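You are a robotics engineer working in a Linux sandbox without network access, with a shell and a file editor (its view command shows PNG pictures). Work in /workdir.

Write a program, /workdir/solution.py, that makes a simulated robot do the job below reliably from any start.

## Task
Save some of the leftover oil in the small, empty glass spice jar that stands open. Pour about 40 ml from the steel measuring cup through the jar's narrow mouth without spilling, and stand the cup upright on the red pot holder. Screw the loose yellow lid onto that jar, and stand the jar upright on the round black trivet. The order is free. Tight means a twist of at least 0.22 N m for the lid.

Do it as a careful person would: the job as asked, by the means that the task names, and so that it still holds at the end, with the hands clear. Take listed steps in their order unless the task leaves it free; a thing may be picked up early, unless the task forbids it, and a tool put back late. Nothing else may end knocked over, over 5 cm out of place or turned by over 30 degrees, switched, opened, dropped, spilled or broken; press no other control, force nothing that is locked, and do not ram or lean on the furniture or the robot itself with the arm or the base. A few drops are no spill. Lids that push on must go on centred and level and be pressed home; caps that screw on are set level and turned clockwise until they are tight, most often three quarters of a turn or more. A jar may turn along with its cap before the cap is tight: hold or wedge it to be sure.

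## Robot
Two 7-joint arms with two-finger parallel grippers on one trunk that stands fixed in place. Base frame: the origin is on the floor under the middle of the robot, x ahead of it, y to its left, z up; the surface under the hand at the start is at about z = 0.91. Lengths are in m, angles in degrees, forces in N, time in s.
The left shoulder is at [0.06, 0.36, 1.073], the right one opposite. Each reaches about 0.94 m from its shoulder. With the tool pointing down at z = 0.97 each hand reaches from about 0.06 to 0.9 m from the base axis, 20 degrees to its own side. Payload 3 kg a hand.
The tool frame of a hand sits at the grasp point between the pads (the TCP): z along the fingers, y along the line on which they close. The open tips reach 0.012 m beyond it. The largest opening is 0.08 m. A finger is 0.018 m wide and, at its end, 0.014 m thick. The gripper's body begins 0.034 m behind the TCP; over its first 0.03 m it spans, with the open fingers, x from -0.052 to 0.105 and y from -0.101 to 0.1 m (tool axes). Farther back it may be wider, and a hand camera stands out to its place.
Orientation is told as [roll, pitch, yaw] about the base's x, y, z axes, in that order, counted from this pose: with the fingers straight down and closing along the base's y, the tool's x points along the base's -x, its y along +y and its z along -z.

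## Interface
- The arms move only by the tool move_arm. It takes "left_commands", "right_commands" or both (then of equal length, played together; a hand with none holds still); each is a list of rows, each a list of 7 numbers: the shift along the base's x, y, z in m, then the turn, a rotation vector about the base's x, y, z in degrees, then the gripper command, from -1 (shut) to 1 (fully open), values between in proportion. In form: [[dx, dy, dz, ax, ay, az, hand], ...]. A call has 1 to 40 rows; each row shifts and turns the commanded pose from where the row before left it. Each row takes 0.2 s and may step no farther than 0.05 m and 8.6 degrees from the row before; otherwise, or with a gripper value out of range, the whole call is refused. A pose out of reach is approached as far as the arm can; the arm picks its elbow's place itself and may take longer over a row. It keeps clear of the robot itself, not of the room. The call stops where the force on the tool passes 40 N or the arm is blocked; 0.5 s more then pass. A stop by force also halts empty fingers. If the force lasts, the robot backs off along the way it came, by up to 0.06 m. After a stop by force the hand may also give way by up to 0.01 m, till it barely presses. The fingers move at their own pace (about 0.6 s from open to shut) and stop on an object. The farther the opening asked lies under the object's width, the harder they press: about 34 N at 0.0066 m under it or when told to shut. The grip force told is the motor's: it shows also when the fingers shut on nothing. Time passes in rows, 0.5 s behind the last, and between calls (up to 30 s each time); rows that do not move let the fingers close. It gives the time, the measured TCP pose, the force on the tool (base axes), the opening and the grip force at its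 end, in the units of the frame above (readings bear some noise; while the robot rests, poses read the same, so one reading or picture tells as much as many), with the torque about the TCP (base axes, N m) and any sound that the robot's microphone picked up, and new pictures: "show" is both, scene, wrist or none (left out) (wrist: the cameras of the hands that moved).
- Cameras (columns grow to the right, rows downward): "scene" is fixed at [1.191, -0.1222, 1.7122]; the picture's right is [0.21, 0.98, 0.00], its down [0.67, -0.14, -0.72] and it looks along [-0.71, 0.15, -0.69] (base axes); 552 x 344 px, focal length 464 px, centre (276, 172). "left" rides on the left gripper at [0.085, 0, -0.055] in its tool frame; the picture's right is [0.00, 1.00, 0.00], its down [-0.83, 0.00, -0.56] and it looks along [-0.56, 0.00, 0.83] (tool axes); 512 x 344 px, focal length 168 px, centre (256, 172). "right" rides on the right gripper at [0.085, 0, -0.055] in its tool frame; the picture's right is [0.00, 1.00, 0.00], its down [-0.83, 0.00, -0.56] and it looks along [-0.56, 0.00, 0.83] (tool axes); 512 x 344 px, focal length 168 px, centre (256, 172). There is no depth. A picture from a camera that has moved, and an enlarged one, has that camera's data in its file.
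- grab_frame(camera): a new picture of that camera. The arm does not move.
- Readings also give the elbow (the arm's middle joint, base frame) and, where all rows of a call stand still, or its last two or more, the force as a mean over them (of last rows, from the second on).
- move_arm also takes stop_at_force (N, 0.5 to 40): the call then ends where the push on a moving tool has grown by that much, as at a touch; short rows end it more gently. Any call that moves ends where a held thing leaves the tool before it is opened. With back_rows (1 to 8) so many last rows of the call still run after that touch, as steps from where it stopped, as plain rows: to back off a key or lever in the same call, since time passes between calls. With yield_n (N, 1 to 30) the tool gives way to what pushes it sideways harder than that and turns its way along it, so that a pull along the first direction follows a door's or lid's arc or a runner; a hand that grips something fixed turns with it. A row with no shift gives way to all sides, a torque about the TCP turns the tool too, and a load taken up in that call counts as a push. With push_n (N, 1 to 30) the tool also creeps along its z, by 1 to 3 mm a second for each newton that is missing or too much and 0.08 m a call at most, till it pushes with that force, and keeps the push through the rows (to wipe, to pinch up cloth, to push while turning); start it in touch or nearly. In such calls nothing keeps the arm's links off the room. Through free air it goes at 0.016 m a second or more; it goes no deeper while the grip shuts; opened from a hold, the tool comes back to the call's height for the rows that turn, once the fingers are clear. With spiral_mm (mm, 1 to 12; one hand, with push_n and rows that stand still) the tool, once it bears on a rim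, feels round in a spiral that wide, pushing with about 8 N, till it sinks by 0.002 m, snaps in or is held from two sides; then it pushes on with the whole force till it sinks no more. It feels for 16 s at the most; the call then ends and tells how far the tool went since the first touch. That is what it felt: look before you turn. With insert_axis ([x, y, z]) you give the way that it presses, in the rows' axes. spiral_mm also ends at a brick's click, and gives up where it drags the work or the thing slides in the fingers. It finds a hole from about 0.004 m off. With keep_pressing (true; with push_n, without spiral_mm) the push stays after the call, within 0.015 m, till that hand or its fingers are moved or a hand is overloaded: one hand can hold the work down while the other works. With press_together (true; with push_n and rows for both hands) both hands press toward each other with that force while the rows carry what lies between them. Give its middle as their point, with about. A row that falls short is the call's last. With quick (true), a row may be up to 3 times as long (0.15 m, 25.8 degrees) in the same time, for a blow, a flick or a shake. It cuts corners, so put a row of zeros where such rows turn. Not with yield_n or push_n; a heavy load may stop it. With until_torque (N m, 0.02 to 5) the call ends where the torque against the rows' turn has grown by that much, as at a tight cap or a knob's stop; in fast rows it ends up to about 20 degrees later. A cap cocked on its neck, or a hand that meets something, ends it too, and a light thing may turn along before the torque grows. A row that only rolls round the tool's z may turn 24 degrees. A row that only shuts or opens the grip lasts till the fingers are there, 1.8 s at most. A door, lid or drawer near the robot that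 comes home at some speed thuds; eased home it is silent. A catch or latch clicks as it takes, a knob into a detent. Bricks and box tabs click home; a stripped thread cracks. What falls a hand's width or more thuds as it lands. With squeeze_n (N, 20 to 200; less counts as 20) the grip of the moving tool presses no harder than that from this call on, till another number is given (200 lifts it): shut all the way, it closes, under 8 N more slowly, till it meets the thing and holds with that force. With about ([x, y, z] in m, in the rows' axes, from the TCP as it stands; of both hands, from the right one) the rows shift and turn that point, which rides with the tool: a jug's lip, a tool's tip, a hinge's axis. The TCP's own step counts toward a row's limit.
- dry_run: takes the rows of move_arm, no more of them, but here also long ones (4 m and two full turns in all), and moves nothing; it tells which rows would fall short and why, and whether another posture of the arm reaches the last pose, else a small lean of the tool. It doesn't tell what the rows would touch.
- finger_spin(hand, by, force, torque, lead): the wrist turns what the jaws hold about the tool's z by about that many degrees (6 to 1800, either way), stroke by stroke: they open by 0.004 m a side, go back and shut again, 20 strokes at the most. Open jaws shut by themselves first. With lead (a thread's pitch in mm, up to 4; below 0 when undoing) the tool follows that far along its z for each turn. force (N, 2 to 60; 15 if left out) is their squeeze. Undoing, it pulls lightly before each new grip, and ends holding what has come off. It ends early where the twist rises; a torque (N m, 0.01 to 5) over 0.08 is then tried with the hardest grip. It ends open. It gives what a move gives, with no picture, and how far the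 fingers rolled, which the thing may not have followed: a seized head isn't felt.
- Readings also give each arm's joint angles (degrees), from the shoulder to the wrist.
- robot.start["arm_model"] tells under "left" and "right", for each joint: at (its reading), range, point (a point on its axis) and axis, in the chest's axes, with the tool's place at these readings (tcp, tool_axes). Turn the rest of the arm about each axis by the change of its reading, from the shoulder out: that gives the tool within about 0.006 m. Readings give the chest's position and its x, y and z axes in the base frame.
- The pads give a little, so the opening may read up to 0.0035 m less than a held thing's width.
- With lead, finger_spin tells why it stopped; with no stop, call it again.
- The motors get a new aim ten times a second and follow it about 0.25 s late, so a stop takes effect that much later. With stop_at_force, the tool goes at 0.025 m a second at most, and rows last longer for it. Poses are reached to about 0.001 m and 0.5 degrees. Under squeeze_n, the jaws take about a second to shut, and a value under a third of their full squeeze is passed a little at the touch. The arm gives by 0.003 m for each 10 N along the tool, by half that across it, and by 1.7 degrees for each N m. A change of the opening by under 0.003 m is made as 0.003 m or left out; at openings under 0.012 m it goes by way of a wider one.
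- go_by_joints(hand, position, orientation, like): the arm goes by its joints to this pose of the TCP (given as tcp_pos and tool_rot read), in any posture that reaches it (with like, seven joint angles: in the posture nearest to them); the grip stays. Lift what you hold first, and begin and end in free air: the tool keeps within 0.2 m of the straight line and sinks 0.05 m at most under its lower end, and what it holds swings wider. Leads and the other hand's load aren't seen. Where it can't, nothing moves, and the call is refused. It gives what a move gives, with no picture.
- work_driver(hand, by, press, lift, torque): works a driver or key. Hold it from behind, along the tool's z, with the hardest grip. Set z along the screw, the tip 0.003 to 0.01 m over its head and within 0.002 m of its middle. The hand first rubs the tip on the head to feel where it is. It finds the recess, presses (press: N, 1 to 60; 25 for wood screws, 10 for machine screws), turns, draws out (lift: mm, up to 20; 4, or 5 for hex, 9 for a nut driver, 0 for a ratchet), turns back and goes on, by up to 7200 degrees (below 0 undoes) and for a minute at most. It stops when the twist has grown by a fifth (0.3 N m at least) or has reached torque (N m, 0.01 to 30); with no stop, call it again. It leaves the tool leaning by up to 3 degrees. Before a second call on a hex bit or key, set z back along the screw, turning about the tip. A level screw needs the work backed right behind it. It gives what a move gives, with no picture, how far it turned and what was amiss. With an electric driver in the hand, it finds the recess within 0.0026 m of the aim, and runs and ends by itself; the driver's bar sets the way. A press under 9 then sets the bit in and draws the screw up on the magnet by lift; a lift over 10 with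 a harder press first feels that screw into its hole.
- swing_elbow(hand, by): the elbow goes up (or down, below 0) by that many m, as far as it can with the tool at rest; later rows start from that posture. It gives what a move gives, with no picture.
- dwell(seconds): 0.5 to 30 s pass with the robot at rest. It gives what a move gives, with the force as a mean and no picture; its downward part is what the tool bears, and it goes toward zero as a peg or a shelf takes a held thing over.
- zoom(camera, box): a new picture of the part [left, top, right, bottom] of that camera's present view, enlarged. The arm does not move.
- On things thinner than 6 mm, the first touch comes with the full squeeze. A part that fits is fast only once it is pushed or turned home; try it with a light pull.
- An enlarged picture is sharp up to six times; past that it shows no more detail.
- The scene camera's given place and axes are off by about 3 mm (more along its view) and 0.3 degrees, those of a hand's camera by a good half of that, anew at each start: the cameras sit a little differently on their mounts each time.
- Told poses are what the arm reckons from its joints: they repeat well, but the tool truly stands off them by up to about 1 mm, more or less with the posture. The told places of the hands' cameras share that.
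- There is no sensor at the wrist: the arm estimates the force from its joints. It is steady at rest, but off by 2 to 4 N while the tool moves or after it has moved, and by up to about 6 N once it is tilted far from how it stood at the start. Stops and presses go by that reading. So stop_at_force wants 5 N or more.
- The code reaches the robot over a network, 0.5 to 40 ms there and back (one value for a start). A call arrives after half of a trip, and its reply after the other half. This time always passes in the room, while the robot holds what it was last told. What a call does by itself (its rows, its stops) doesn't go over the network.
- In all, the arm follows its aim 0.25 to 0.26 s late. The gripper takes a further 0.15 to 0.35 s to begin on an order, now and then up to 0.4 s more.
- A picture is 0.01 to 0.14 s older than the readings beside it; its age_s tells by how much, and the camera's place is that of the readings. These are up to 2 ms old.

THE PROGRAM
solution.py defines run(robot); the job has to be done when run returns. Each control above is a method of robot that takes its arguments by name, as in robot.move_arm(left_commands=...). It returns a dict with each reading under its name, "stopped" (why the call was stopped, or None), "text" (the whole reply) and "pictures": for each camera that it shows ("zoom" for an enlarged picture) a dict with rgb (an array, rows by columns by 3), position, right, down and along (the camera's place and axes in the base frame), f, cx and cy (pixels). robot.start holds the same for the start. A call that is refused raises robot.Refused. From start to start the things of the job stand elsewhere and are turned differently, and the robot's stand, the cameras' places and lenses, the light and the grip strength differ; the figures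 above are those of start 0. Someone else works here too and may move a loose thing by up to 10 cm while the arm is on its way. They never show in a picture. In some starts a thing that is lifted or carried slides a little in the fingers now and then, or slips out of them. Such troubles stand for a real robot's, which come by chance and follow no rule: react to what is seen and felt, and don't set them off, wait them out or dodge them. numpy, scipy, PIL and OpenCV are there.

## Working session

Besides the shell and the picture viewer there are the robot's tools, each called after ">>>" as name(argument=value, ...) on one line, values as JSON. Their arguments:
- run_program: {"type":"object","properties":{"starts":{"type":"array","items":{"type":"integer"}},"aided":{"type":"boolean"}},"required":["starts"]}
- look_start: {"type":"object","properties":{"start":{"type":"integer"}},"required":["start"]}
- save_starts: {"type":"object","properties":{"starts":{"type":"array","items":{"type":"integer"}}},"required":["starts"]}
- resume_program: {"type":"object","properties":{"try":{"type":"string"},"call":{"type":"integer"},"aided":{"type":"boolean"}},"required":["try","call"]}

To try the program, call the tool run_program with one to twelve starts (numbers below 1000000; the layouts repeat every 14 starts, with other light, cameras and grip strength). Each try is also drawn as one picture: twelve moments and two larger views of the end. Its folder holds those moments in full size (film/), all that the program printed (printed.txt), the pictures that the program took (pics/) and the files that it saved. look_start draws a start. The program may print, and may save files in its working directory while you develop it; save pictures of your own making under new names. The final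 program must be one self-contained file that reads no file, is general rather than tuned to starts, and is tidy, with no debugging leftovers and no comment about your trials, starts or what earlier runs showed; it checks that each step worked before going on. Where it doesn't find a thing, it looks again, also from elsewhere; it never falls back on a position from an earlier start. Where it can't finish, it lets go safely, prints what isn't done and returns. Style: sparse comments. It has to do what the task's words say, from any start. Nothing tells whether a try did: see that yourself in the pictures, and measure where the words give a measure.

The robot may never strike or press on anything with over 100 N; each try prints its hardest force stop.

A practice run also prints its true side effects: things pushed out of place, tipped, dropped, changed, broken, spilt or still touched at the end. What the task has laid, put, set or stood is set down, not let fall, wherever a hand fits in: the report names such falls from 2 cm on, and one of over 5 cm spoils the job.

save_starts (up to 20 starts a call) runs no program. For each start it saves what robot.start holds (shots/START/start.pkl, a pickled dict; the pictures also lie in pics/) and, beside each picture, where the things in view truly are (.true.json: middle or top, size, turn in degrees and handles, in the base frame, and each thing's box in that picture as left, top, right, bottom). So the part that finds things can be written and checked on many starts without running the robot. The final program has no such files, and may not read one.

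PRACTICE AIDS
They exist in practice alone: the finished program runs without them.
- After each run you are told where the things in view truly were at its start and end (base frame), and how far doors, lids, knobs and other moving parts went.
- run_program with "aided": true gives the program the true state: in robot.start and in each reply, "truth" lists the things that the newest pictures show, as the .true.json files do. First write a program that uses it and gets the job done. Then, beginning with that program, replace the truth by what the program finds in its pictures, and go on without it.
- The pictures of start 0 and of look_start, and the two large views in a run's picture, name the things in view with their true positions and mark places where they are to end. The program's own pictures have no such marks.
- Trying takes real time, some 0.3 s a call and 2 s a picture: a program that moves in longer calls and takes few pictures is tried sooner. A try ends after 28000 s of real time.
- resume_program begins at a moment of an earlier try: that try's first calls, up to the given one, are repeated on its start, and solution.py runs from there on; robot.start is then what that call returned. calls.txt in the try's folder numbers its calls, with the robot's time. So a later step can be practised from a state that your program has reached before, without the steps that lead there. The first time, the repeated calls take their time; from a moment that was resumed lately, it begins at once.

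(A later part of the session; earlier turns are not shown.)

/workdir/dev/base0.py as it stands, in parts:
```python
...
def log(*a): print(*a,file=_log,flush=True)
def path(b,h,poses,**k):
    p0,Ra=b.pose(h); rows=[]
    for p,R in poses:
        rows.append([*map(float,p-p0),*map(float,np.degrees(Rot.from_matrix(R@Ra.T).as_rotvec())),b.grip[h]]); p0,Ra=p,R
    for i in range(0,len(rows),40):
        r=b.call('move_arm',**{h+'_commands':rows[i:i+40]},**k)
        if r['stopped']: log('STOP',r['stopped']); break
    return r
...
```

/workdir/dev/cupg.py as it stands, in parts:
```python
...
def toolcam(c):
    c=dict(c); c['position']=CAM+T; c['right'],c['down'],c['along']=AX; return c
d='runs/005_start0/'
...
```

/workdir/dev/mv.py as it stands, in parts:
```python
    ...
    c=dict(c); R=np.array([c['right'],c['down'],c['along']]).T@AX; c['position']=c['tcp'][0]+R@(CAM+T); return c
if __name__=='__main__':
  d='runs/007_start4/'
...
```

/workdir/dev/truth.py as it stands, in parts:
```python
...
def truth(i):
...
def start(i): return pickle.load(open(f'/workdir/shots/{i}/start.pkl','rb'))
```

View /workdir/dev/t.png

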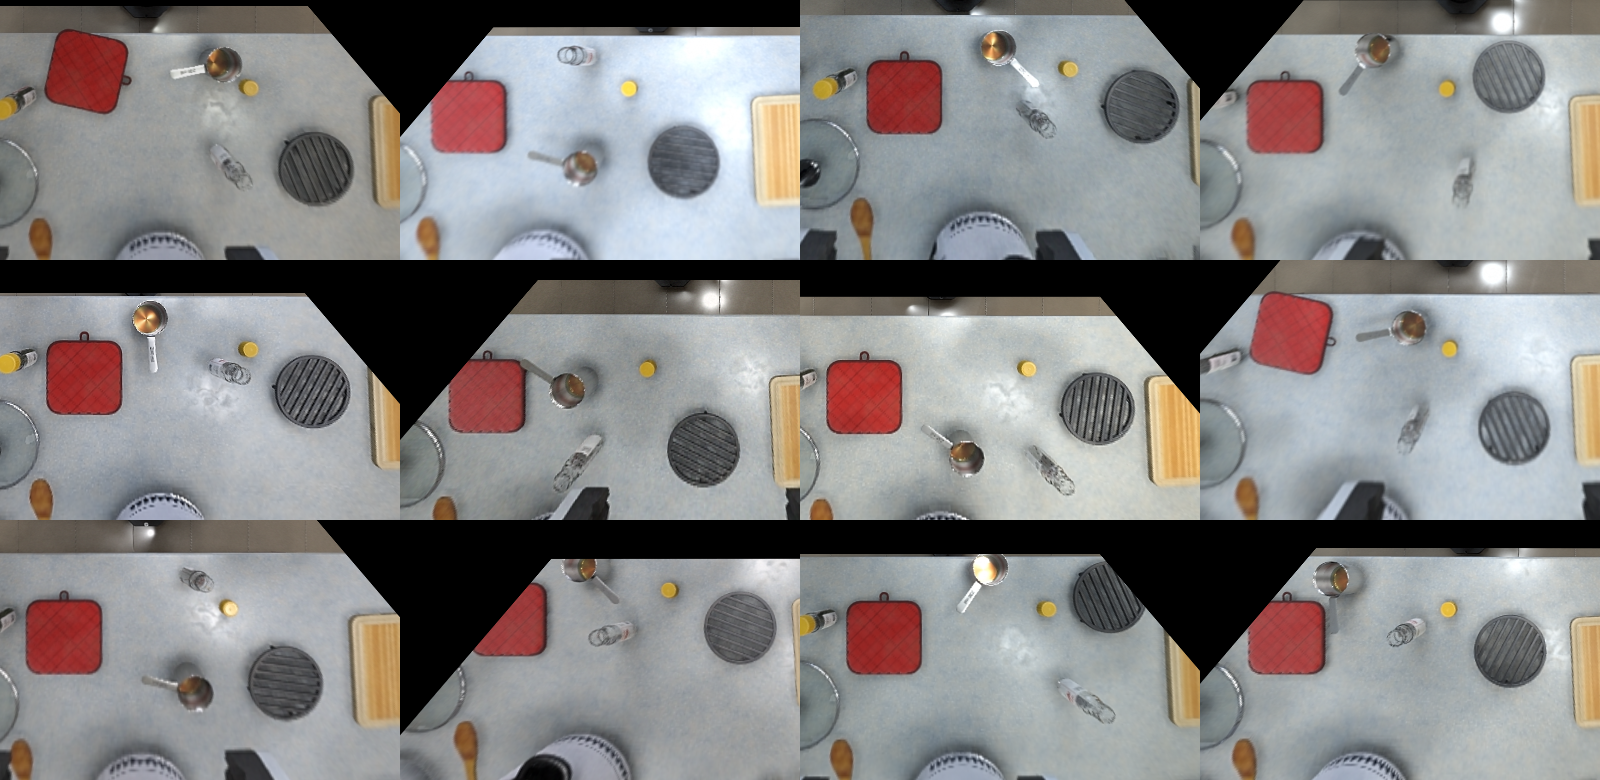

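```bash
mkdir -p /workdir/dev/parts; cd /workdir; cat > dev/parts/10_base.py <<'E'
"""Pour 40 ml of oil into the spice jar, cap the jar and put cup and jar in their places.

The right hand works the cup and later holds the jar; the left hand works jar and lid.
Lengths are in m, angles in degrees, volumes in ml.
"""
import cv2
import numpy as np
from scipy.optimize import brentq, least_squares
from scipy.spatial.transform import Rotation

TABLE = 0.91
UP = np.array([0.0, 0.0, 1.0])

SHOULDER = {"left": np.array([0.06, 0.36]), "right": np.array([0.06, -0.36])}
FINGERS_DOWN = np.diag([-1.0, 1.0, -1.0])
CAMERA_PLACE = np.array([0.085, 0.0, -0.055])
CAMERA_AXES = np.array([[0.0, 1.0, 0.0], [-0.8269, 0.0, -0.5623], [-0.5623, 0.0, 0.8269]])

CUP_RIM_R, CUP_RIM_Z = 0.0399, 0.051
HANDLE_END, HANDLE_WIDTH, HANDLE_Z = 0.126, 0.018, 0.05
JAR_R, JAR_SHOULDER_Z, JAR_TOP_Z = 0.0213, 0.07, 0.1
LID_R, LID_Z = 0.0195, 0.018
TRIVET_R, TRIVET_Z = 0.09, 0.018
PAD_Z = 0.012


class Trouble(Exception):
    """A step that cannot be finished."""


def turn(axis, degrees):
    return Rotation.from_rotvec(np.radians(degrees) * np.asarray(axis, float)).as_matrix()


def heading(degrees):
    a = np.radians(degrees)
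    return np.stack([np.cos(a), np.sin(a), np.zeros_like(a)], -1)


def bearing(vector):
    return float(np.degrees(np.arctan2(vector[1], vector[0])))


def wrap(degrees):
    return (degrees + 180) % 360 - 180


def above(xy, height):
    return np.array([xy[0], xy[1], TABLE + height])


def apart(a, b):
    return float(np.hypot(a[0] - b[0], a[1] - b[1]))


E
cat > dev/parts/20_view.py <<'E'
# ---------------------------------------------------------------- pictures

class View:
    """A picture with its camera; colours are scaled so that the counter is (1, 1, 1)."""

    def __init__(self, picture, position=None, white=(160.0, 160.0, 160.0)):
        self.rgb = picture["rgb"].astype(np.float32) / np.float32(white)
        self.axes = np.array([picture["right"], picture["down"], picture["along"]], float)
        self.position = np.array(picture["position"] if position is None else position, float)
        self.f = picture["f"]
        self.centre = np.array([picture["cx"], picture["cy"]])

    def project(self, points):
        d = (np.asarray(points) - self.position) @ self.axes.T
        return self.centre + self.f * d[..., :2] / np.maximum(d[..., 2:], 1e-3)

    def sample(self, points, image=None):
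        """Values of the image at 3-D points; NaN outside the picture."""
        image = self.rgb if image is None else image
        uv = (self.project(points) - 0.5).astype(np.float32)
        rows = uv.reshape(-1, uv.shape[-2], 2)
        parts = [cv2.remap(image, rows[i:i + 30000], None, cv2.INTER_LINEAR, borderValue=(np.nan,) * 3)
                 for i in range(0, len(rows), 30000)]
        return np.concatenate(parts).reshape(uv.shape[:-1] + image.shape[2:])

    def hide_hand(self):
        """Blank what the hand's own open fingers and body may cover."""
        slope = self.centre + self.f * np.array([
            [-1.6, 1.1], [-1.6, 0.8], [-1.2, 0.74], [-0.62, 0.23], [-0.35, 0.23], [-0.35, 0.58], [-0.66, 0.8],
            [0.66, 0.8], [0.35, 0.58], [0.35, 0.23], [0.62, 0.23], [1.2, 0.74], [1.6, 0.8], [1.6, 1.1]])
        mask = cv2.fillPoly(np.zeros(self.rgb.shape[:2], np.uint8), [np.int32(slope)], 1)
        self.rgb[mask > 0] = np.nan
        return self

    @property
    def light(self):
        return np.log(self.rgb.mean(2) + 0.05)

    @property
    def yellow(self):
        r, g, b = np.moveaxis(self.rgb, 2, 0)
        return (np.minimum(r, g) - b) / (g + 0.05)

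    @property
    def red(self):
        r, g, b = np.moveaxis(self.rgb, 2, 0)
        return (r - np.maximum(g, b)) / (r + 0.05)

    @property
    def edges(self):
        smooth = cv2.GaussianBlur(self.light, (3, 3), 0.6)
        return np.hypot(cv2.Sobel(smooth, cv2.CV_32F, 1, 0), cv2.Sobel(smooth, cv2.CV_32F, 0, 1)) / 8


def counter_colour(picture):
    view = View(picture, white=(1, 1, 1)).hide_hand()
    spots = np.stack(np.meshgrid(np.linspace(0.45, 0.8, 40), np.linspace(-0.2, 0.3, 40), [TABLE]), -1)
    return np.nanmedian(view.sample(spots.reshape(40, 40, 3)).reshape(-1, 3), axis=0)


def camera_offset(picture, opening):
    """Where a hand camera sits off its drawing, from the edges of the dark finger pads."""
    lines = []
    for s in (-1, 1):
        y = s * (opening / 2 + np.array([0.0091, 0.0075, 0.003, 0.008]))
        lines += [([0.009, y[0], -0.002], [0.009, y[0], 0.009], [0, s, 0]),
                  ([0.006, y[1], -0.0062], [-0.005, y[1], -0.0062], [0, s, 0]),
                  ([0.009, y[2], 0.0094], [0.009, y[3], 0.0094], [0, 0, 1.8])]
    first, last, outward = np.array(lines).transpose(1, 0, 2)[:, :, None]
    points = first + (last - first) * np.linspace(0, 1, 10)[:, None]
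    view = View(picture, CAMERA_PLACE)
    view.axes = CAMERA_AXES
    root = np.sqrt(view.rgb.mean(2))
    offset = np.zeros(3)
    for step, n, image, reach in ((7e-4, 9, view.light, 8e-4), (2e-4, 4, root, 5e-4), (5e-5, 4, root, 5e-4)):
        steps = np.arange(-n, n + 1) * step
        tries = offset + np.stack(np.meshgrid(steps, steps, steps), -1).reshape(-1, 3)
        seen = points - tries[:, None, None]
        rise = (view.sample(seen + reach * outward, image) - view.sample(seen - reach * outward, image)).mean(-1)
        offset = tries[np.argmax((np.sign(rise) * np.sqrt(abs(rise))).sum(1))]
    return offset


E
cat > dev/parts/30_survey.py <<'E'
# ---------------------------------------------------------------- overview of the counter

CELL = 0.0025
GRID = np.stack(np.meshgrid(np.arange(0.22, 0.98, CELL), np.arange(-0.62, 0.62, CELL), indexing="ij"), -1)


def plan_view(view, image, height):
    return view.sample(np.dstack([GRID, np.full(GRID.shape[:2], TABLE + height)]), image)


def shifted(plan, offset):
    move = np.float32([[1, 0, -offset[1] / CELL], [0, 1, -offset[0] / CELL]])
    return cv2.warpAffine(plan, move, plan.shape[::-1], borderValue=np.nan)


def known_mean(values, share=0.5):
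    values = np.asarray(values)
    count = np.isfinite(values).sum(0)
    return np.where(count >= max(1, share * len(values)), np.nansum(values, 0) / np.maximum(count, 1), np.nan)


def band_mean(plan, inner, outer):
    n = int(outer / CELL)
    radius = np.hypot(*np.mgrid[-n:n + 1, -n:n + 1]) * CELL
    kernel = ((radius >= inner) & (radius <= outer)).astype(np.float32)
    kernel /= kernel.sum()
    known = cv2.filter2D(np.isfinite(plan).astype(np.float32), -1, kernel, borderType=cv2.BORDER_CONSTANT)
    total = cv2.filter2D(np.nan_to_num(plan), -1, kernel, borderType=cv2.BORDER_CONSTANT)
    return np.where(known > 0.6, total / np.maximum(known, 0.1), np.nan).astype(np.float32)


def lid_score(view):
    yellow = np.clip(plan_view(view, view.yellow, LID_Z - 0.004), 0, 0.35) / 0.35
    return band_mean(yellow, 0, 0.015) - 2 * band_mean(yellow, 0.03, 0.04)


def pad_score(view):
    red = np.clip(plan_view(view, view.red, PAD_Z) * 5 - 1, 0, 1)
    return band_mean(red, 0, 0.1) - band_mean(red, 0.13, 0.15)


def trivet_score(view):
    light = cv2.GaussianBlur(plan_view(view, view.light, TRIVET_Z), (3, 3), 1)
    steps = [shifted(light, (TRIVET_R + 0.007) * u) - shifted(light, (TRIVET_R - 0.005) * u)
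             for u in heading(np.arange(0, 360, 12.0))]
    colour = plan_view(view, np.maximum(view.red, view.yellow), TRIVET_Z)
    return known_mean(np.tanh(np.array(steps) / 0.3)) - 2 * band_mean(np.maximum(colour, 0), 0, 0.08)


def cup_score(view):
    light = plan_view(view, view.light, CUP_RIM_Z)
    dx, dy = cv2.Sobel(light, cv2.CV_32F, 0, 1) / 8, cv2.Sobel(light, cv2.CV_32F, 1, 0) / 8
    rim = []
    for u in heading(np.arange(0, 360, 10.0)):
        across = cv2.dilate(abs(dx * u[0] + dy * u[1]) - 1.5 * abs(dx * u[1] - dy * u[0]), np.ones((2, 2)))
        rim.append(shifted(np.where(np.isfinite(dx), np.tanh(across / 0.04), np.nan), CUP_RIM_R * u + CELL / 2))
    oil = band_mean(np.clip(plan_view(view, view.yellow, CUP_RIM_Z), 0, 0.2) / 0.2, 0, 0.035)
    return 0.8 * known_mean(rim, 0.6) + 0.4 * np.minimum(oil, 0.5)


def jar_score(view):
    """A slim column of glass edges, with plain counter to both sides and no colour in it."""
    edges = view.edges
    plain = np.nanmedian(plan_view(view, edges, 0)[(abs(GRID - [0.62, 0]) < [0.2, 0.3]).all(-1)])
    busy = np.tanh(np.maximum(edges - 2 * plain, 0) / 0.025)
    away = GRID - view.position[:2]
    side = away[..., ::-1] * [1, -1] / np.maximum(np.linalg.norm(away, axis=-1, keepdims=True), 1e-6)
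    levels = [band_mean(plan_view(view, busy, h), 0, 0.02) for h in (0.02, 0.055, 0.075, 0.095)]
    beside = [view.sample(np.dstack([GRID + s * side, np.full(GRID.shape[:2], TABLE + h)]), busy)
              for s in (-0.04, -0.033, 0.033, 0.04) for h in (0.02, 0.04, 0.06, 0.08, 0.1)]
    colour = band_mean(plan_view(view, np.maximum(view.yellow, view.red), 0.095), 0, 0.018)
    column = np.average(levels, 0, [1, 1, 2, 2]) + 0.5 * np.minimum(np.min(levels, 0), 0.4)
    return column - 1.5 * known_mean(beside) - 3 * np.maximum(colour - 0.05, 0)


SCORES = {"lid": lid_score, "pad": pad_score, "trivet": trivet_score, "cup": cup_score, "jar": jar_score}


def candidates(name, views, count=3):
    """The likeliest places of a thing, as (score, xy), on which the views agree."""
    scores = np.array([SCORES[name](view) for view in views])
    seen = np.isfinite(scores).sum(0)
    weakest = np.where(np.isfinite(scores), scores, np.inf).min(0)
    total = np.nan_to_num((known_mean(scores, 0) + weakest) / 2 * np.where(seen > 1, 1, 0.7), nan=-1)
    found = []
    for _ in range(count):
        best = np.unravel_index(np.argmax(total), total.shape)
        found.append((float(total[best]), GRID[best].copy()))
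        total[np.linalg.norm(GRID - GRID[best], axis=-1) < 0.05] = -1
    return found


E
cat > dev/mk.sh <<'E'
#!/bin/bash
cd /workdir; cat dev/parts/[0-9]*.py > dev/src.py
E
chmod +x dev/mk.sh; dev/mk.sh; cat > dev/tsurvey.py <<'E'
import sys,time; sys.path.insert(0,'dev')
from src import *; from truth import *
np.set_printoptions(precision=2,suppress=True,linewidth=170)
res={k:[] for k in SCORES}; t0=time.time()
for i in range(40):
    s=start(i);T=truth(i)
    V=[View(s['pictures'][h],white=counter_colour(s['pictures'][h])).hide_hand() for h in('left','right')]
    for k in SCORES:
        c=candidates(k,V); e=[apart(x[1],T[k]) for x in c]; j=int(np.argmin(e))
        false=[x for x,d in zip(c,e) if d>0.03][0]
        res[k].append((e[j]*1e3,c[j][0],false[0]))
        if j or e[j]>0.012 or c[j][0]<false[0]+0.1: print(i,k,T[k],[(round(a,2),b) for a,b in c])
for k,v in res.items(): print(k,*np.percentile(v,[0,50,90,100],axis=0))
print(time.time()-t0)
E
python3 dev/tsurvey.py
```

```text
0 pad [ 0.48 -0.27] [(0.85, array([ 0.49, -0.26])), (0.6, array([ 0.47, -0.31])), (0.51, array([ 0.53, -0.29]))]
2 pad [ 0.58 -0.34] [(0.93, array([ 0.59, -0.33])), (0.6, array([ 0.55, -0.37])), (0.52, array([ 0.64, -0.33]))]
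3 pad [ 0.48 -0.21] [(0.67, array([ 0.47, -0.22])), (0.5, array([ 0.52, -0.22])), (0.41, array([ 0.5 , -0.26]))]
3 jar [0.39 0.15] [(0.58, array([ 0.69, -0.47])), (0.57, array([ 0.92, -0.55])), (0.56, array([ 0.49, -0.38]))]
5 jar [0.79 0.04] [(0.57, array([0.78, 0.04])), (0.56, array([ 0.76, -0.49])), (0.55, array([ 0.29, -0.14]))]
6 cup [ 0.42 -0.04] [(0.6, array([ 0.42, -0.04])), (0.53, array([ 0.48, -0.61])), (0.49, array([ 0.96, -0.03]))]
9 cup [0.43 0.02] [(0.64, array([0.44, 0.06])), (0.39, array([0.57, 0.5 ])), (0.38, array([ 0.5 , -0.56]))]
10 jar [ 0.76 -0.01] [(0.65, array([ 0.76, -0.02])), (0.61, array([ 0.78, -0.49])), (0.6, array([ 0.97, -0.22]))]
15 pad [ 0.58 -0.29] [(0.66, array([ 0.59, -0.29])), (0.39, array([ 0.56, -0.32])), (0.39, array([ 0.63, -0.32]))]
16 pad [ 0.58 -0.34] [(0.84, array([ 0.61, -0.32])), (0.57, array([ 0.58, -0.37])), (0.48, array([ 0.56, -0.33]))]
18 pad [ 0.53 -0.24] [(0.67, array([ 0.57, -0.21])), (0.66, array([ 0.53, -0.25])), (0.41, array([ 0.58, -0.26]))]
19 jar [0.79 0.04] [(0.67, array([ 0.98, -0.21])), (0.66, array([ 0.57, -0.37])), (0.66, array([0.78, 0.03]))]
24 jar [ 0.76 -0.01] [(0.65, array([0.42, 0.22])), (0.62, array([ 0.98, -0.22])), (0.62, array([ 0.75, -0.01]))]
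26 jar [0.79 0.09] [(0.67, array([ 0.98, -0.27])), (0.64, array([0.78, 0.09])), (0.6, array([ 0.78, -0.56]))]
27 pad [ 0.63 -0.29] [(0.95, array([ 0.64, -0.29])), (0.55, array([ 0.61, -0.25])), (0.54, array([ 0.68, -0.32]))]
28 pad [ 0.48 -0.27] [(0.53, array([ 0.52, -0.28])), (0.35, array([ 0.57, -0.28])), (0.32, array([ 0.52, -0.33]))]
29 pad [ 0.58 -0.29] [(0.89, array([ 0.6 , -0.28])), (0.53, array([ 0.58, -0.32])), (0.48, array([ 0.56, -0.24]))]
31 pad [ 0.48 -0.21] [(0.84, array([ 0.5 , -0.21])), (0.56, array([ 0.45, -0.22])), (0.49, array([ 0.48, -0.26]))]
32 pad [ 0.53 -0.24] [(0.69, array([ 0.56, -0.21])), (0.65, array([ 0.54, -0.25])), (0.45, array([ 0.6 , -0.24]))]
38 jar [ 0.76 -0.01] [(0.66, array([ 0.37, -0.19])), (0.62, array([ 0.98, -0.22])), (0.62, array([0.35, 0.15]))]
lid [0.   0.76 0.36] [3.54 0.96 0.49] [5.74 0.97 0.58] [7.91 0.98 0.65]
pad [5.   0.53 0.39] [10.61  0.94  0.55] [14.33  0.95  0.6 ] [35.11  0.96  0.84]
trivet [1.5 0.7 0.2] [5.71 0.89 0.29] [9.01 0.94 0.36] [10.61  0.96  0.43]
cup [0.2  0.6  0.37] [2.88 0.87 0.5 ] [5.36 0.91 0.53] [35.87  0.95  0.64]
jar [0.5  0.56 0.56] [5.21 0.89 0.66] [10.9   0.98  0.71] [544.03   1.02   0.82]
62.35734272003174
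```

```bash
cd /workdir; cat > dev/parts/50_arm.py <<'E'
# ---------------------------------------------------------------- arms

def orientation(yaw, lean=(0, 0, 0)):
    """Fingers down, turned by yaw, then leant by a level rotation vector."""
    return turn(lean, 1) @ turn(UP, yaw) @ FINGERS_DOWN


def lean_toward(direction, degrees):
    """The lean that swings the finger tips toward a level direction."""
    return degrees * heading(direction - 90.0)


def rows_between(poses, grip):
    return [[*map(float, p - p0), *map(float, Rotation.from_matrix(r @ r0.T).as_rotvec(degrees=True)), grip]
            for (p0, r0), (p, r) in zip(poses, poses[1:])]


class Arm:
    def __init__(self, robot, side, readings):
        self.robot, self.side, self.readings = robot, side, readings
        self.sign = 1 if side == "left" else -1
        self.grip = 1.0
        self.mount = CAMERA_PLACE
        self.white = (160.0, 160.0, 160.0)

    def read(self, name):
        return np.array(self.readings[f"{self.side}_{name}"])

    @property
    def place(self):
        return self.read("tcp_pos")

    @property
    def frame(self):
        return Rotation.from_euler("xyz", self.read("tool_rot"), degrees=True).as_matrix() @ FINGERS_DOWN

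    @property
    def lean(self):
        along = self.frame[:, 2]
        return lean_toward(bearing(along), np.degrees(np.arccos(np.clip(-along[2], -1, 1))))

    @property
    def yaw(self):
        """Counted through whole turns, as the last joint stands."""
        twist = bearing(-(turn(self.lean, -1) @ self.frame)[:, 0])
        rough = self.outward(self.place) + self.sign * self.read("joint angles")[6]
        return rough + wrap(twist - rough)

    def outward(self, place):
        return bearing(place[:2] - SHOULDER[self.side])

    def middle_yaw(self, place):
        return self.outward(place) - 45 * self.sign

    def reach(self, place):
        return apart(place, SHOULDER[self.side])

    def call(self, control, **arguments):
        reply = getattr(self.robot, control)(**arguments)
        self.readings.update(reply)
        return reply

    def play(self, rows, **options):
        for first in range(0, len(rows), 40):
            reply = self.call("move_arm", **{f"{self.side}_commands": rows[first:first + 40]}, **options)
            if reply["stopped"]:
                break
        return reply

    def route(self, goals, step, swing):
        """Poses from here through goals of (place, yaw, lean), no more than a step and a swing apart."""
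        now = (self.place, self.yaw, self.lean)
        poses = [(self.place, self.frame)]
        for goal in goals:
            change = [np.asarray(b, float) - a for a, b in zip(now, goal)]
            turning = np.hypot(change[1], np.linalg.norm(change[2]))
            count = int(max(1, np.ceil(np.linalg.norm(change[0]) / step), np.ceil(turning / swing)))
            for share in np.arange(1, count + 1) / count:
                place, yaw, lean = (a + share * d for a, d in zip(now, change))
                poses.append((place, orientation(yaw, lean)))
            now = [np.asarray(b, float) for b in goal]
        return poses

    def can(self, *goals):
        rows = rows_between(self.route(goals, 0.2, 40), self.grip)
        reply = self.robot.dry_run(**{f"{self.side}_commands": rows[:40]})
        return "fall short" not in reply["text"]

    def go(self, place=None, yaw=None, lean=(0, 0, 0), step=0.035, swing=7.0, **options):
        goal = (self.place if place is None else place, self.yaw if yaw is None else yaw, lean)
        return self.play(rows_between(self.route([goal], step, swing), self.grip), **options)

    def shift(self, by, step=0.01, **options):
        count = int(max(1, np.ceil(np.linalg.norm(by) / step)))
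        return self.play([[*map(float, np.asarray(by) / count), 0, 0, 0, self.grip]] * count, **options)

    def open_to(self, opening):
        self.grip = float(np.clip(opening / 0.04 - 1, -1, 1))
        self.shift(np.zeros(3))
        return float(self.read("width"))

    def view_of(self, picture):
        axes = np.array([picture["right"], picture["down"], picture["along"]])
        return View(picture, self.place + axes.T @ CAMERA_AXES @ self.mount, self.white)

    def picture(self):
        return self.call("grab_frame", camera=self.side)["pictures"][self.side]

    def look(self, point=None, radius=None):
        """A picture; given a point, enlarged to show that radius around it."""
        if point is None:
            return self.view_of(self.picture())
        seen = CAMERA_AXES @ (self.frame.T @ (point - self.place) - self.mount)
        corners = seen + radius * heading(np.arange(0, 360, 30.0)) @ self.frame @ CAMERA_AXES.T
        lens = self.robot.start["pictures"][self.side]
        size = np.array(lens["rgb"].shape[1::-1])
        uv = [lens["cx"], lens["cy"]] + lens["f"] * corners[:, :2] / np.maximum(corners[:, 2:], 0.01)
        half = np.clip(np.ptp(uv, axis=0) / 2, size / 12, size / 2)
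        middle = np.clip((uv.min(0) + uv.max(0)) / 2, half, size - half)
        box = np.clip([*(middle - half), *(middle + half)], 0, [*size, *size])
        return self.view_of(self.call("zoom", camera=self.side, box=box.tolist())["pictures"]["zoom"])

    def calibrate(self):
        picture = self.picture()
        self.mount = CAMERA_PLACE + camera_offset(picture, float(self.read("width")))
        self.white = counter_colour(picture)
        return self.view_of(picture).hide_hand()


E
cat > dev/debug.py <<'E'


# ================= development hooks
import pickle as _pickle, time as _time
from PIL import Image as _Image
_logf = open('log.txt', 'w')
np.set_printoptions(precision=4, suppress=True, linewidth=200)
def log(*a): print(*a, file=_logf, flush=True)
_count = [0]
def keep(view, name, **extra):
    _count[0] += 1
    white = getattr(view, '_white', 160.0)
    d = dict(rgb=np.uint8(np.clip(np.nan_to_num(view.rgb) * white + .5, 0, 255)), white=white, right=view.axes[0], down=view.axes[1], along=view.axes[2],
             position=view.position, f=view.f, cx=view.centre[0], cy=view.centre[1], **extra)
    _pickle.dump(d, open(f'{_count[0]:03d}_{name}.pkl', 'wb'))
_vi = View.__init__
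def _vinit(self, picture, position=None, white=(160.0, 160.0, 160.0)):
    _vi(self, picture, position, white); self._white = np.float32(white)
View.__init__ = _vinit
def true_now(readings):
    T = {}
    for t in readings.get('truth', []):
        if 'centre' not in t: continue
        n = {'measuring cup': 'cup', 'paprika jar': 'jar', 'pot holder': 'pad'}.get(t['name'], t['name'])
        if n == 'lid' and t['centre'][1] < -0.3: continue
        if n in ('cup', 'jar', 'pad', 'lid', 'trivet'): T[n] = t
    return T
E
cat > dev/collect.py <<'E'
def run(robot):
    rd=dict(robot.start); Lh=Arm(robot,'left',rd); Rh=Arm(robot,'right',rd)
    T=true_now(rd)
    Lh.go([0.45,0.21,1.3],0); Rh.go([0.45,-0.19,1.3],0)
    V=[]
    for a in (Lh,Rh):
        V.append(a.calibrate()); T.update(true_now(rd)); keep(V[-1],'survey_'+a.side)
    log(Lh.mount-CAMERA_PLACE,Rh.mount-CAMERA_PLACE)
    log(robot.dry_run(left_commands=[[0,0,0.01,0,0,0,1]]))
    rng=np.random.default_rng(int(abs(robot.start['left_tcp_pos'][0]*1e4)))
    jar=np.array(T['jar']['centre'][:2]); lid=np.array(T['lid']['centre'][:2]); cy=T['cup']['yaw']; cup=np.array(T['cup']['centre'][:2])-0.0435*heading(cy)[:2]
    def tr(): return dict(truth=true_now(rd))
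    Rh.go([0.35,-0.38,1.25],0)
    for name,xy,h,top in(('jar',jar,0.26,0.1),('lid',lid,0.22,0.018)):
        g=xy+rng.normal(0,0.005,2)
        y=Lh.outward(g)-(180 if Lh.reach(g)>0.55 else 20)
        Lh.go(above(g,h)-orientation(y)@Lh.mount,y); keep(Lh.look(above(g,top*0.8),0.045),name+'_nadir',guess=g,**tr())
        if name=='jar' and Lh.reach(xy)<0.76:
            Lh.go(above(xy,top+0.025),y); keep(Lh.look(above(xy,top*0.8),0.04),name+'_pre',guess=xy,**tr())
            Lh.go(above(xy,0.2),y)
    Lh.go([0.35,0.38,1.25],0)
    g=cup+rng.normal(0,0.005,2)
    y=Rh.outward(g)+(180 if Rh.reach(g)>0.55 else 20)
    Rh.go([0.45,-0.19,1.25],y/2)
    Rh.go(above(g,0.3)-orientation(y)@Rh.mount-0.05*orientation(y)[:,0]*-1,y); keep(Rh.look(above(g,0.05),0.135),'cup_high',guess=g,**tr())
    p=above(cup+0.065*heading(cy)[:2],0.16); m=Rh.middle_yaw(p); y=m+wrap(cy-m)
    log('cup yaw',y,y-m,Rh.can((p,y,(0,0,0))))
    Rh.go(p,y); keep(Rh.look(p-[0,0,0.11]-0.025*heading(cy),0.1),'cup_pre',guess=cup,**tr()); log(Rh.place-p,Rh.yaw,Rh.read('joint angles'))
E
dev/mk.sh; cat dev/src.py dev/debug.py dev/collect.py > solution.py
```

```text
(no output)
```

>>> run_program(starts=[2,9], aided=true)

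```text
start 2: the program ran to its end; ended at 33 s after 21 calls; force stops 0; side effects: none; picture: runs/011_start2/film.png
truly, at the start (base frame, m): measuring cup middle [0.684, -0.072, 0.936], turned -105.0 degrees; paprika jar middle [0.439, -0.032, 0.96], turned 164.0 degrees; pot holder middle [0.58, -0.34, 0.916], turned 90.0 degrees; trivet top [0.703, 0.206, 0.928], turned -98.0 degrees; lid middle [0.54, -0.48, 1.004], turned 90.0 degrees; lid middle [0.52, 0.07, 0.919], turned 90.0 degrees; oregano jar middle [0.54, -0.48, 0.96], turned 90.0 degrees; trivet middle [0.703, 0.206, 0.919], turned -98.0 degrees
truly, at the end (base frame, m): measuring cup middle [0.684, -0.072, 0.936], turned -105.0 degrees; paprika jar middle [0.439, -0.032, 0.96], turned 164.0 degrees; pot holder middle [0.58, -0.34, 0.916], turned 90.0 degrees; trivet top [0.703, 0.206, 0.928], turned -98.0 degrees; lid middle [0.52, 0.07, 0.919], turned 90.0 degrees; stoneware crock middle [1.0, -0.15, 1.043], turned -19.0 degrees; trivet middle [0.703, 0.206, 0.919], turned -98.0 degrees; slow cooker middle [1.0, -0.15, 0.998], turned -19.0 degrees; heat dial middle [0.957, -0.276, 0.978], turned to 0.0 degrees (shut 0.0, open 180.0); lid middle [0.54, -0.48, 1.004], turned 90.0 degrees; oregano jar middle [0.54, -0.48, 0.96], turned 90.0 degrees
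truly, parts that move: heat dial turns from 0 (shut) to 180 (open) degrees: 0 at the start, 0 to 0 on the way, 0 at the end

start 9: the program ran to its end; ended at 34 s after 20 calls; force stops 0; side effects: none; picture: runs/011_start9/film.png
truly, at the start (base frame, m): measuring cup middle [0.441, -0.02, 0.936], turned -75.0 degrees; paprika jar middle [0.553, 0.009, 0.96], turned 10.0 degrees; pot holder middle [0.58, -0.24, 0.916], turned 90.0 degrees; trivet top [0.715, 0.293, 0.928], turned 10.0 degrees; lid middle [0.54, -0.38, 1.004], turned 90.0 degrees; oregano jar middle [0.54, -0.38, 0.96], turned 90.0 degrees; lid middle [0.52, 0.17, 0.919], turned 90.0 degrees; trivet middle [0.715, 0.293, 0.919], turned 10.0 degrees; heat dial middle [0.957, -0.176, 0.978], turned to 0.0 degrees (shut 0.0, open 180.0); glass lid middle [0.765, -0.47, 0.949], turned 115.0 degrees; stoneware crock middle [1.0, -0.05, 1.043], turned -19.0 degrees
truly, at the end (base frame, m): measuring cup middle [0.441, -0.02, 0.936], turned -75.0 degrees; paprika jar middle [0.553, 0.009, 0.96], turned 10.0 degrees; pot holder middle [0.58, -0.24, 0.916], turned 90.0 degrees; trivet top [0.715, 0.293, 0.928], turned 10.0 degrees; lid middle [0.52, 0.17, 0.919], turned 90.0 degrees; lid middle [0.54, -0.38, 1.004], turned 90.0 degrees; oregano jar middle [0.54, -0.38, 0.96], turned 90.0 degrees
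truly, parts that move: heat dial turns from 0 (shut) to 180 (open) degrees: 0 at the start, 0 to 0 on the way, 0 at the end
```

```bash
cd /workdir; for d in $(ls -d runs/* | tail -2); do cut -c1-400 $d/log.txt; done; ls $d; cat > dev/show.py <<'E'
import sys,pickle,numpy as np,cv2
from PIL import Image
def load(f):
    if f.endswith('.pkl'): return pickle.load(open(f,'rb'))['rgb']
    return np.array(Image.open(f).convert('RGB'))
def tile(ims,ncol,out='/workdir/dev/t.png',names=None,W=1600):
    w=W//ncol; h=int(w*344/512); o=[]
    for i,im in enumerate(ims):
        k=min(w/im.shape[1],h/im.shape[0]); im=cv2.resize(im,(int(im.shape[1]*k),int(im.shape[0]*k)),interpolation=cv2.INTER_AREA)
        c=np.zeros((h,w,3),np.uint8); c[:im.shape[0],:im.shape[1]]=im
        if names: cv2.putText(c,names[i],(3,12),0,0.4,(255,255,0),1)
        o.append(c)
    while len(o)%ncol: o.append(o[0]*0)
    Image.fromarray(np.vstack([np.hstack(o[i:i+ncol]) for i in range(0,len(o),ncol)])).save(out)
if __name__=='__main__':
    fs=sys.argv[2:]; tile([load(f) for f in fs],int(sys.argv[1]),names=[f.replace('runs/','').replace('start','')[:-4] for f in fs])
E
python3 dev/show.py 4 $d/*.pkl
```

```text
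[ 0.0021 -0.0003 -0.001 ] [ 0.0003 -0.0005  0.0018]
{'stopped': None, 'text': 'every row is in reach', 'every row is in reach': '', 'truth': [{'name': 'measuring cup', 'centre': [0.684, -0.072, 0.936], 'size': [0.165, 0.078, 0.052], 'yaw': -105.0, 'tilt': 0, 'foot_top_z': [0.91, 0.962], 'handles': [[0.671, -0.119, 0.96]]}, {'name': 'paprika jar', 'centre': [0.439, -0.032, 0.96], 'size': [0.043, 0.043, 0.1], 'yaw': 164.0, 'tilt': 0, 'foot_top_z': [0
cup yaw -105.00000000000001 -173.36969290743775 True
[-0.     -0.0021  0.0024] -104.99982546685327 [ 67.4  35.2 -58.5  86.4  30.7  75.8 110.8]
[ 0.0008 -0.0008 -0.0028] [-0.0008 -0.0008  0.0006]
{'stopped': None, 'text': 'every row is in reach', 'every row is in reach': '', 'truth': [{'name': 'measuring cup', 'centre': [0.441, -0.02, 0.936], 'size': [0.165, 0.078, 0.052], 'yaw': -75.0, 'tilt': 0, 'foot_top_z': [0.91, 0.962], 'handles': [[0.454, -0.067, 0.96]]}, {'name': 'paprika jar', 'centre': [0.553, 0.009, 0.96], 'size': [0.043, 0.043, 0.1], 'yaw': 10.0, 'tilt': 0, 'foot_top_z': [0.91,
cup yaw -75.0 -159.55055858149456 True
[ 0.0015  0.0007 -0.0007] -75.09999999999998 [ 23.8  -7.6  15.3 127.3   2.1  60.1 113. ]
001_survey_left.pkl
002_survey_right.pkl
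003_jar_nadir.pkl
004_jar_pre.pkl
005_lid_nadir.pkl
006_cup_high.pkl
007_cup_pre.pkl
calls.txt
film
film.png
log.txt
pics
printed.txt
solution.py
```

View /workdir/dev/t.png

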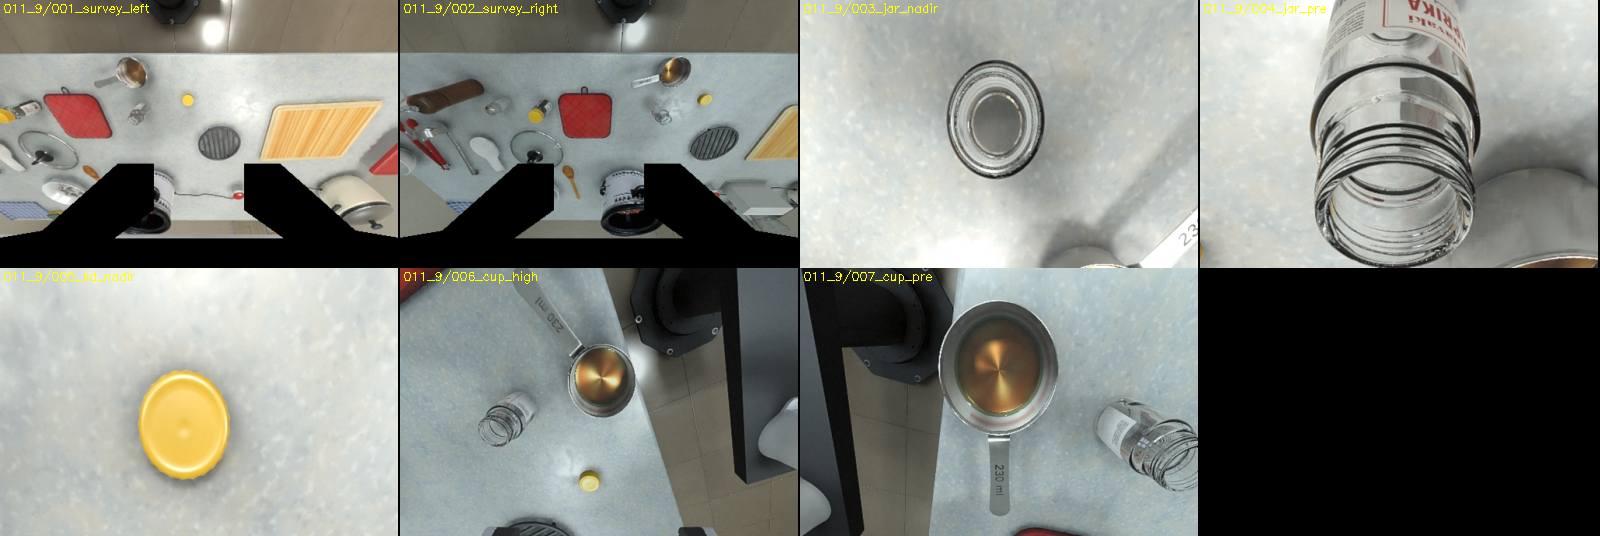

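```bash
cd /workdir; ls; ls dev dev/parts runs; cat dev/mk.sh; cat dev/parts/10_base.py dev/parts/20_view.py
```

```text
dev
pics
runs
shots
solution.py
start0
dev:
base0.py
col.py
collect.py
cupg.py
debug.py
fing0.py
fing1.py
fing2.py
kin.py
meas.py
mk.sh
mv.py
parts
r.py
sheet.py
sheet0.png
sheet1.png
sheet2.png
sheet3.png
show.py
src.py
t.png
t2.png
tile.py
truth.py
tsurvey.py

dev/parts:
10_base.py
20_view.py
30_survey.py
50_arm.py

runs:
002_start0
003_start0
004_start0
005_start0
006_start0
007_start4
008_start0
009_start0
011_start2
011_start9
#!/bin/bash
cd /workdir; cat dev/parts/[0-9]*.py > dev/src.py
"""Pour 40 ml of oil into the spice jar, cap the jar and put cup and jar in their places.

The right hand works the cup and later holds the jar; the left hand works jar and lid.
Lengths are in m, angles in degrees, volumes in ml.
"""
import cv2
import numpy as np
from scipy.optimize import brentq, least_squares
from scipy.spatial.transform import Rotation

TABLE = 0.91
UP = np.array([0.0, 0.0, 1.0])

SHOULDER = {"left": np.array([0.06, 0.36]), "right": np.array([0.06, -0.36])}
FINGERS_DOWN = np.diag([-1.0, 1.0, -1.0])
CAMERA_PLACE = np.array([0.085, 0.0, -0.055])
CAMERA_AXES = np.array([[0.0, 1.0, 0.0], [-0.8269, 0.0, -0.5623], [-0.5623, 0.0, 0.8269]])

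CUP_RIM_R, CUP_RIM_Z = 0.0399, 0.051
HANDLE_END, HANDLE_WIDTH, HANDLE_Z = 0.126, 0.018, 0.05
JAR_R, JAR_SHOULDER_Z, JAR_TOP_Z = 0.0213, 0.07, 0.1
LID_R, LID_Z = 0.0195, 0.018
TRIVET_R, TRIVET_Z = 0.09, 0.018
PAD_Z = 0.012


class Trouble(Exception):
    """A step that cannot be finished."""


def turn(axis, degrees):
    return Rotation.from_rotvec(np.radians(degrees) * np.asarray(axis, float)).as_matrix()


def heading(degrees):
    a = np.radians(degrees)
    return np.stack([np.cos(a), np.sin(a), np.zeros_like(a)], -1)


def bearing(vector):
    return float(np.degrees(np.arctan2(vector[1], vector[0])))


def wrap(degrees):
    return (degrees + 180) % 360 - 180


def above(xy, height):
    return np.array([xy[0], xy[1], TABLE + height])


def apart(a, b):
    return float(np.hypot(a[0] - b[0], a[1] - b[1]))


# ---------------------------------------------------------------- pictures

class View:
    """A picture with its camera; colours are scaled so that the counter is (1, 1, 1)."""

    def __init__(self, picture, position=None, white=(160.0, 160.0, 160.0)):
        self.rgb = picture["rgb"].astype(np.float32) / np.float32(white)
        self.axes = np.array([picture["right"], picture["down"], picture["along"]], float)
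        self.position = np.array(picture["position"] if position is None else position, float)
        self.f = picture["f"]
        self.centre = np.array([picture["cx"], picture["cy"]])

    def project(self, points):
        d = (np.asarray(points) - self.position) @ self.axes.T
        return self.centre + self.f * d[..., :2] / np.maximum(d[..., 2:], 1e-3)

    def sample(self, points, image=None):
        """Values of the image at 3-D points; NaN outside the picture."""
        image = self.rgb if image is None else image
        uv = (self.project(points) - 0.5).astype(np.float32)
        rows = uv.reshape(-1, uv.shape[-2], 2)
        parts = [cv2.remap(image, rows[i:i + 30000], None, cv2.INTER_LINEAR, borderValue=(np.nan,) * 3)
                 for i in range(0, len(rows), 30000)]
        return np.concatenate(parts).reshape(uv.shape[:-1] + image.shape[2:])

    def hide_hand(self):
        """Blank what the hand's own open fingers and body may cover."""
        slope = self.centre + self.f * np.array([
            [-1.6, 1.1], [-1.6, 0.8], [-1.2, 0.74], [-0.62, 0.23], [-0.35, 0.23], [-0.35, 0.58], [-0.66, 0.8],
            [0.66, 0.8], [0.35, 0.58], [0.35, 0.23], [0.62, 0.23], [1.2, 0.74], [1.6, 0.8], [1.6, 1.1]])
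        mask = cv2.fillPoly(np.zeros(self.rgb.shape[:2], np.uint8), [np.int32(slope)], 1)
        self.rgb[mask > 0] = np.nan
        return self

    @property
    def light(self):
        return np.log(self.rgb.mean(2) + 0.05)

    @property
    def yellow(self):
        r, g, b = np.moveaxis(self.rgb, 2, 0)
        return (np.minimum(r, g) - b) / (g + 0.05)

    @property
    def red(self):
        r, g, b = np.moveaxis(self.rgb, 2, 0)
        return (r - np.maximum(g, b)) / (r + 0.05)

    @property
    def edges(self):
        smooth = cv2.GaussianBlur(self.light, (3, 3), 0.6)
        return np.hypot(cv2.Sobel(smooth, cv2.CV_32F, 1, 0), cv2.Sobel(smooth, cv2.CV_32F, 0, 1)) / 8


def counter_colour(picture):
    view = View(picture, white=(1, 1, 1)).hide_hand()
    spots = np.stack(np.meshgrid(np.linspace(0.45, 0.8, 40), np.linspace(-0.2, 0.3, 40), [TABLE]), -1)
    return np.nanmedian(view.sample(spots.reshape(40, 40, 3)).reshape(-1, 3), axis=0)


def camera_offset(picture, opening):
    """Where a hand camera sits off its drawing, from the edges of the dark finger pads."""
    lines = []
    for s in (-1, 1):
        y = s * (opening / 2 + np.array([0.0091, 0.0075, 0.003, 0.008]))
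        lines += [([0.009, y[0], -0.002], [0.009, y[0], 0.009], [0, s, 0]),
                  ([0.006, y[1], -0.0062], [-0.005, y[1], -0.0062], [0, s, 0]),
                  ([0.009, y[2], 0.0094], [0.009, y[3], 0.0094], [0, 0, 1.8])]
    first, last, outward = np.array(lines).transpose(1, 0, 2)[:, :, None]
    points = first + (last - first) * np.linspace(0, 1, 10)[:, None]
    view = View(picture, CAMERA_PLACE)
    view.axes = CAMERA_AXES
    root = np.sqrt(view.rgb.mean(2))
    offset = np.zeros(3)
    for step, n, image, reach in ((7e-4, 9, view.light, 8e-4), (2e-4, 4, root, 5e-4), (5e-5, 4, root, 5e-4)):
        steps = np.arange(-n, n + 1) * step
        tries = offset + np.stack(np.meshgrid(steps, steps, steps), -1).reshape(-1, 3)
        seen = points - tries[:, None, None]
        rise = (view.sample(seen + reach * outward, image) - view.sample(seen - reach * outward, image)).mean(-1)
        offset = tries[np.argmax((np.sign(rise) * np.sqrt(abs(rise))).sum(1))]
    return offset
```

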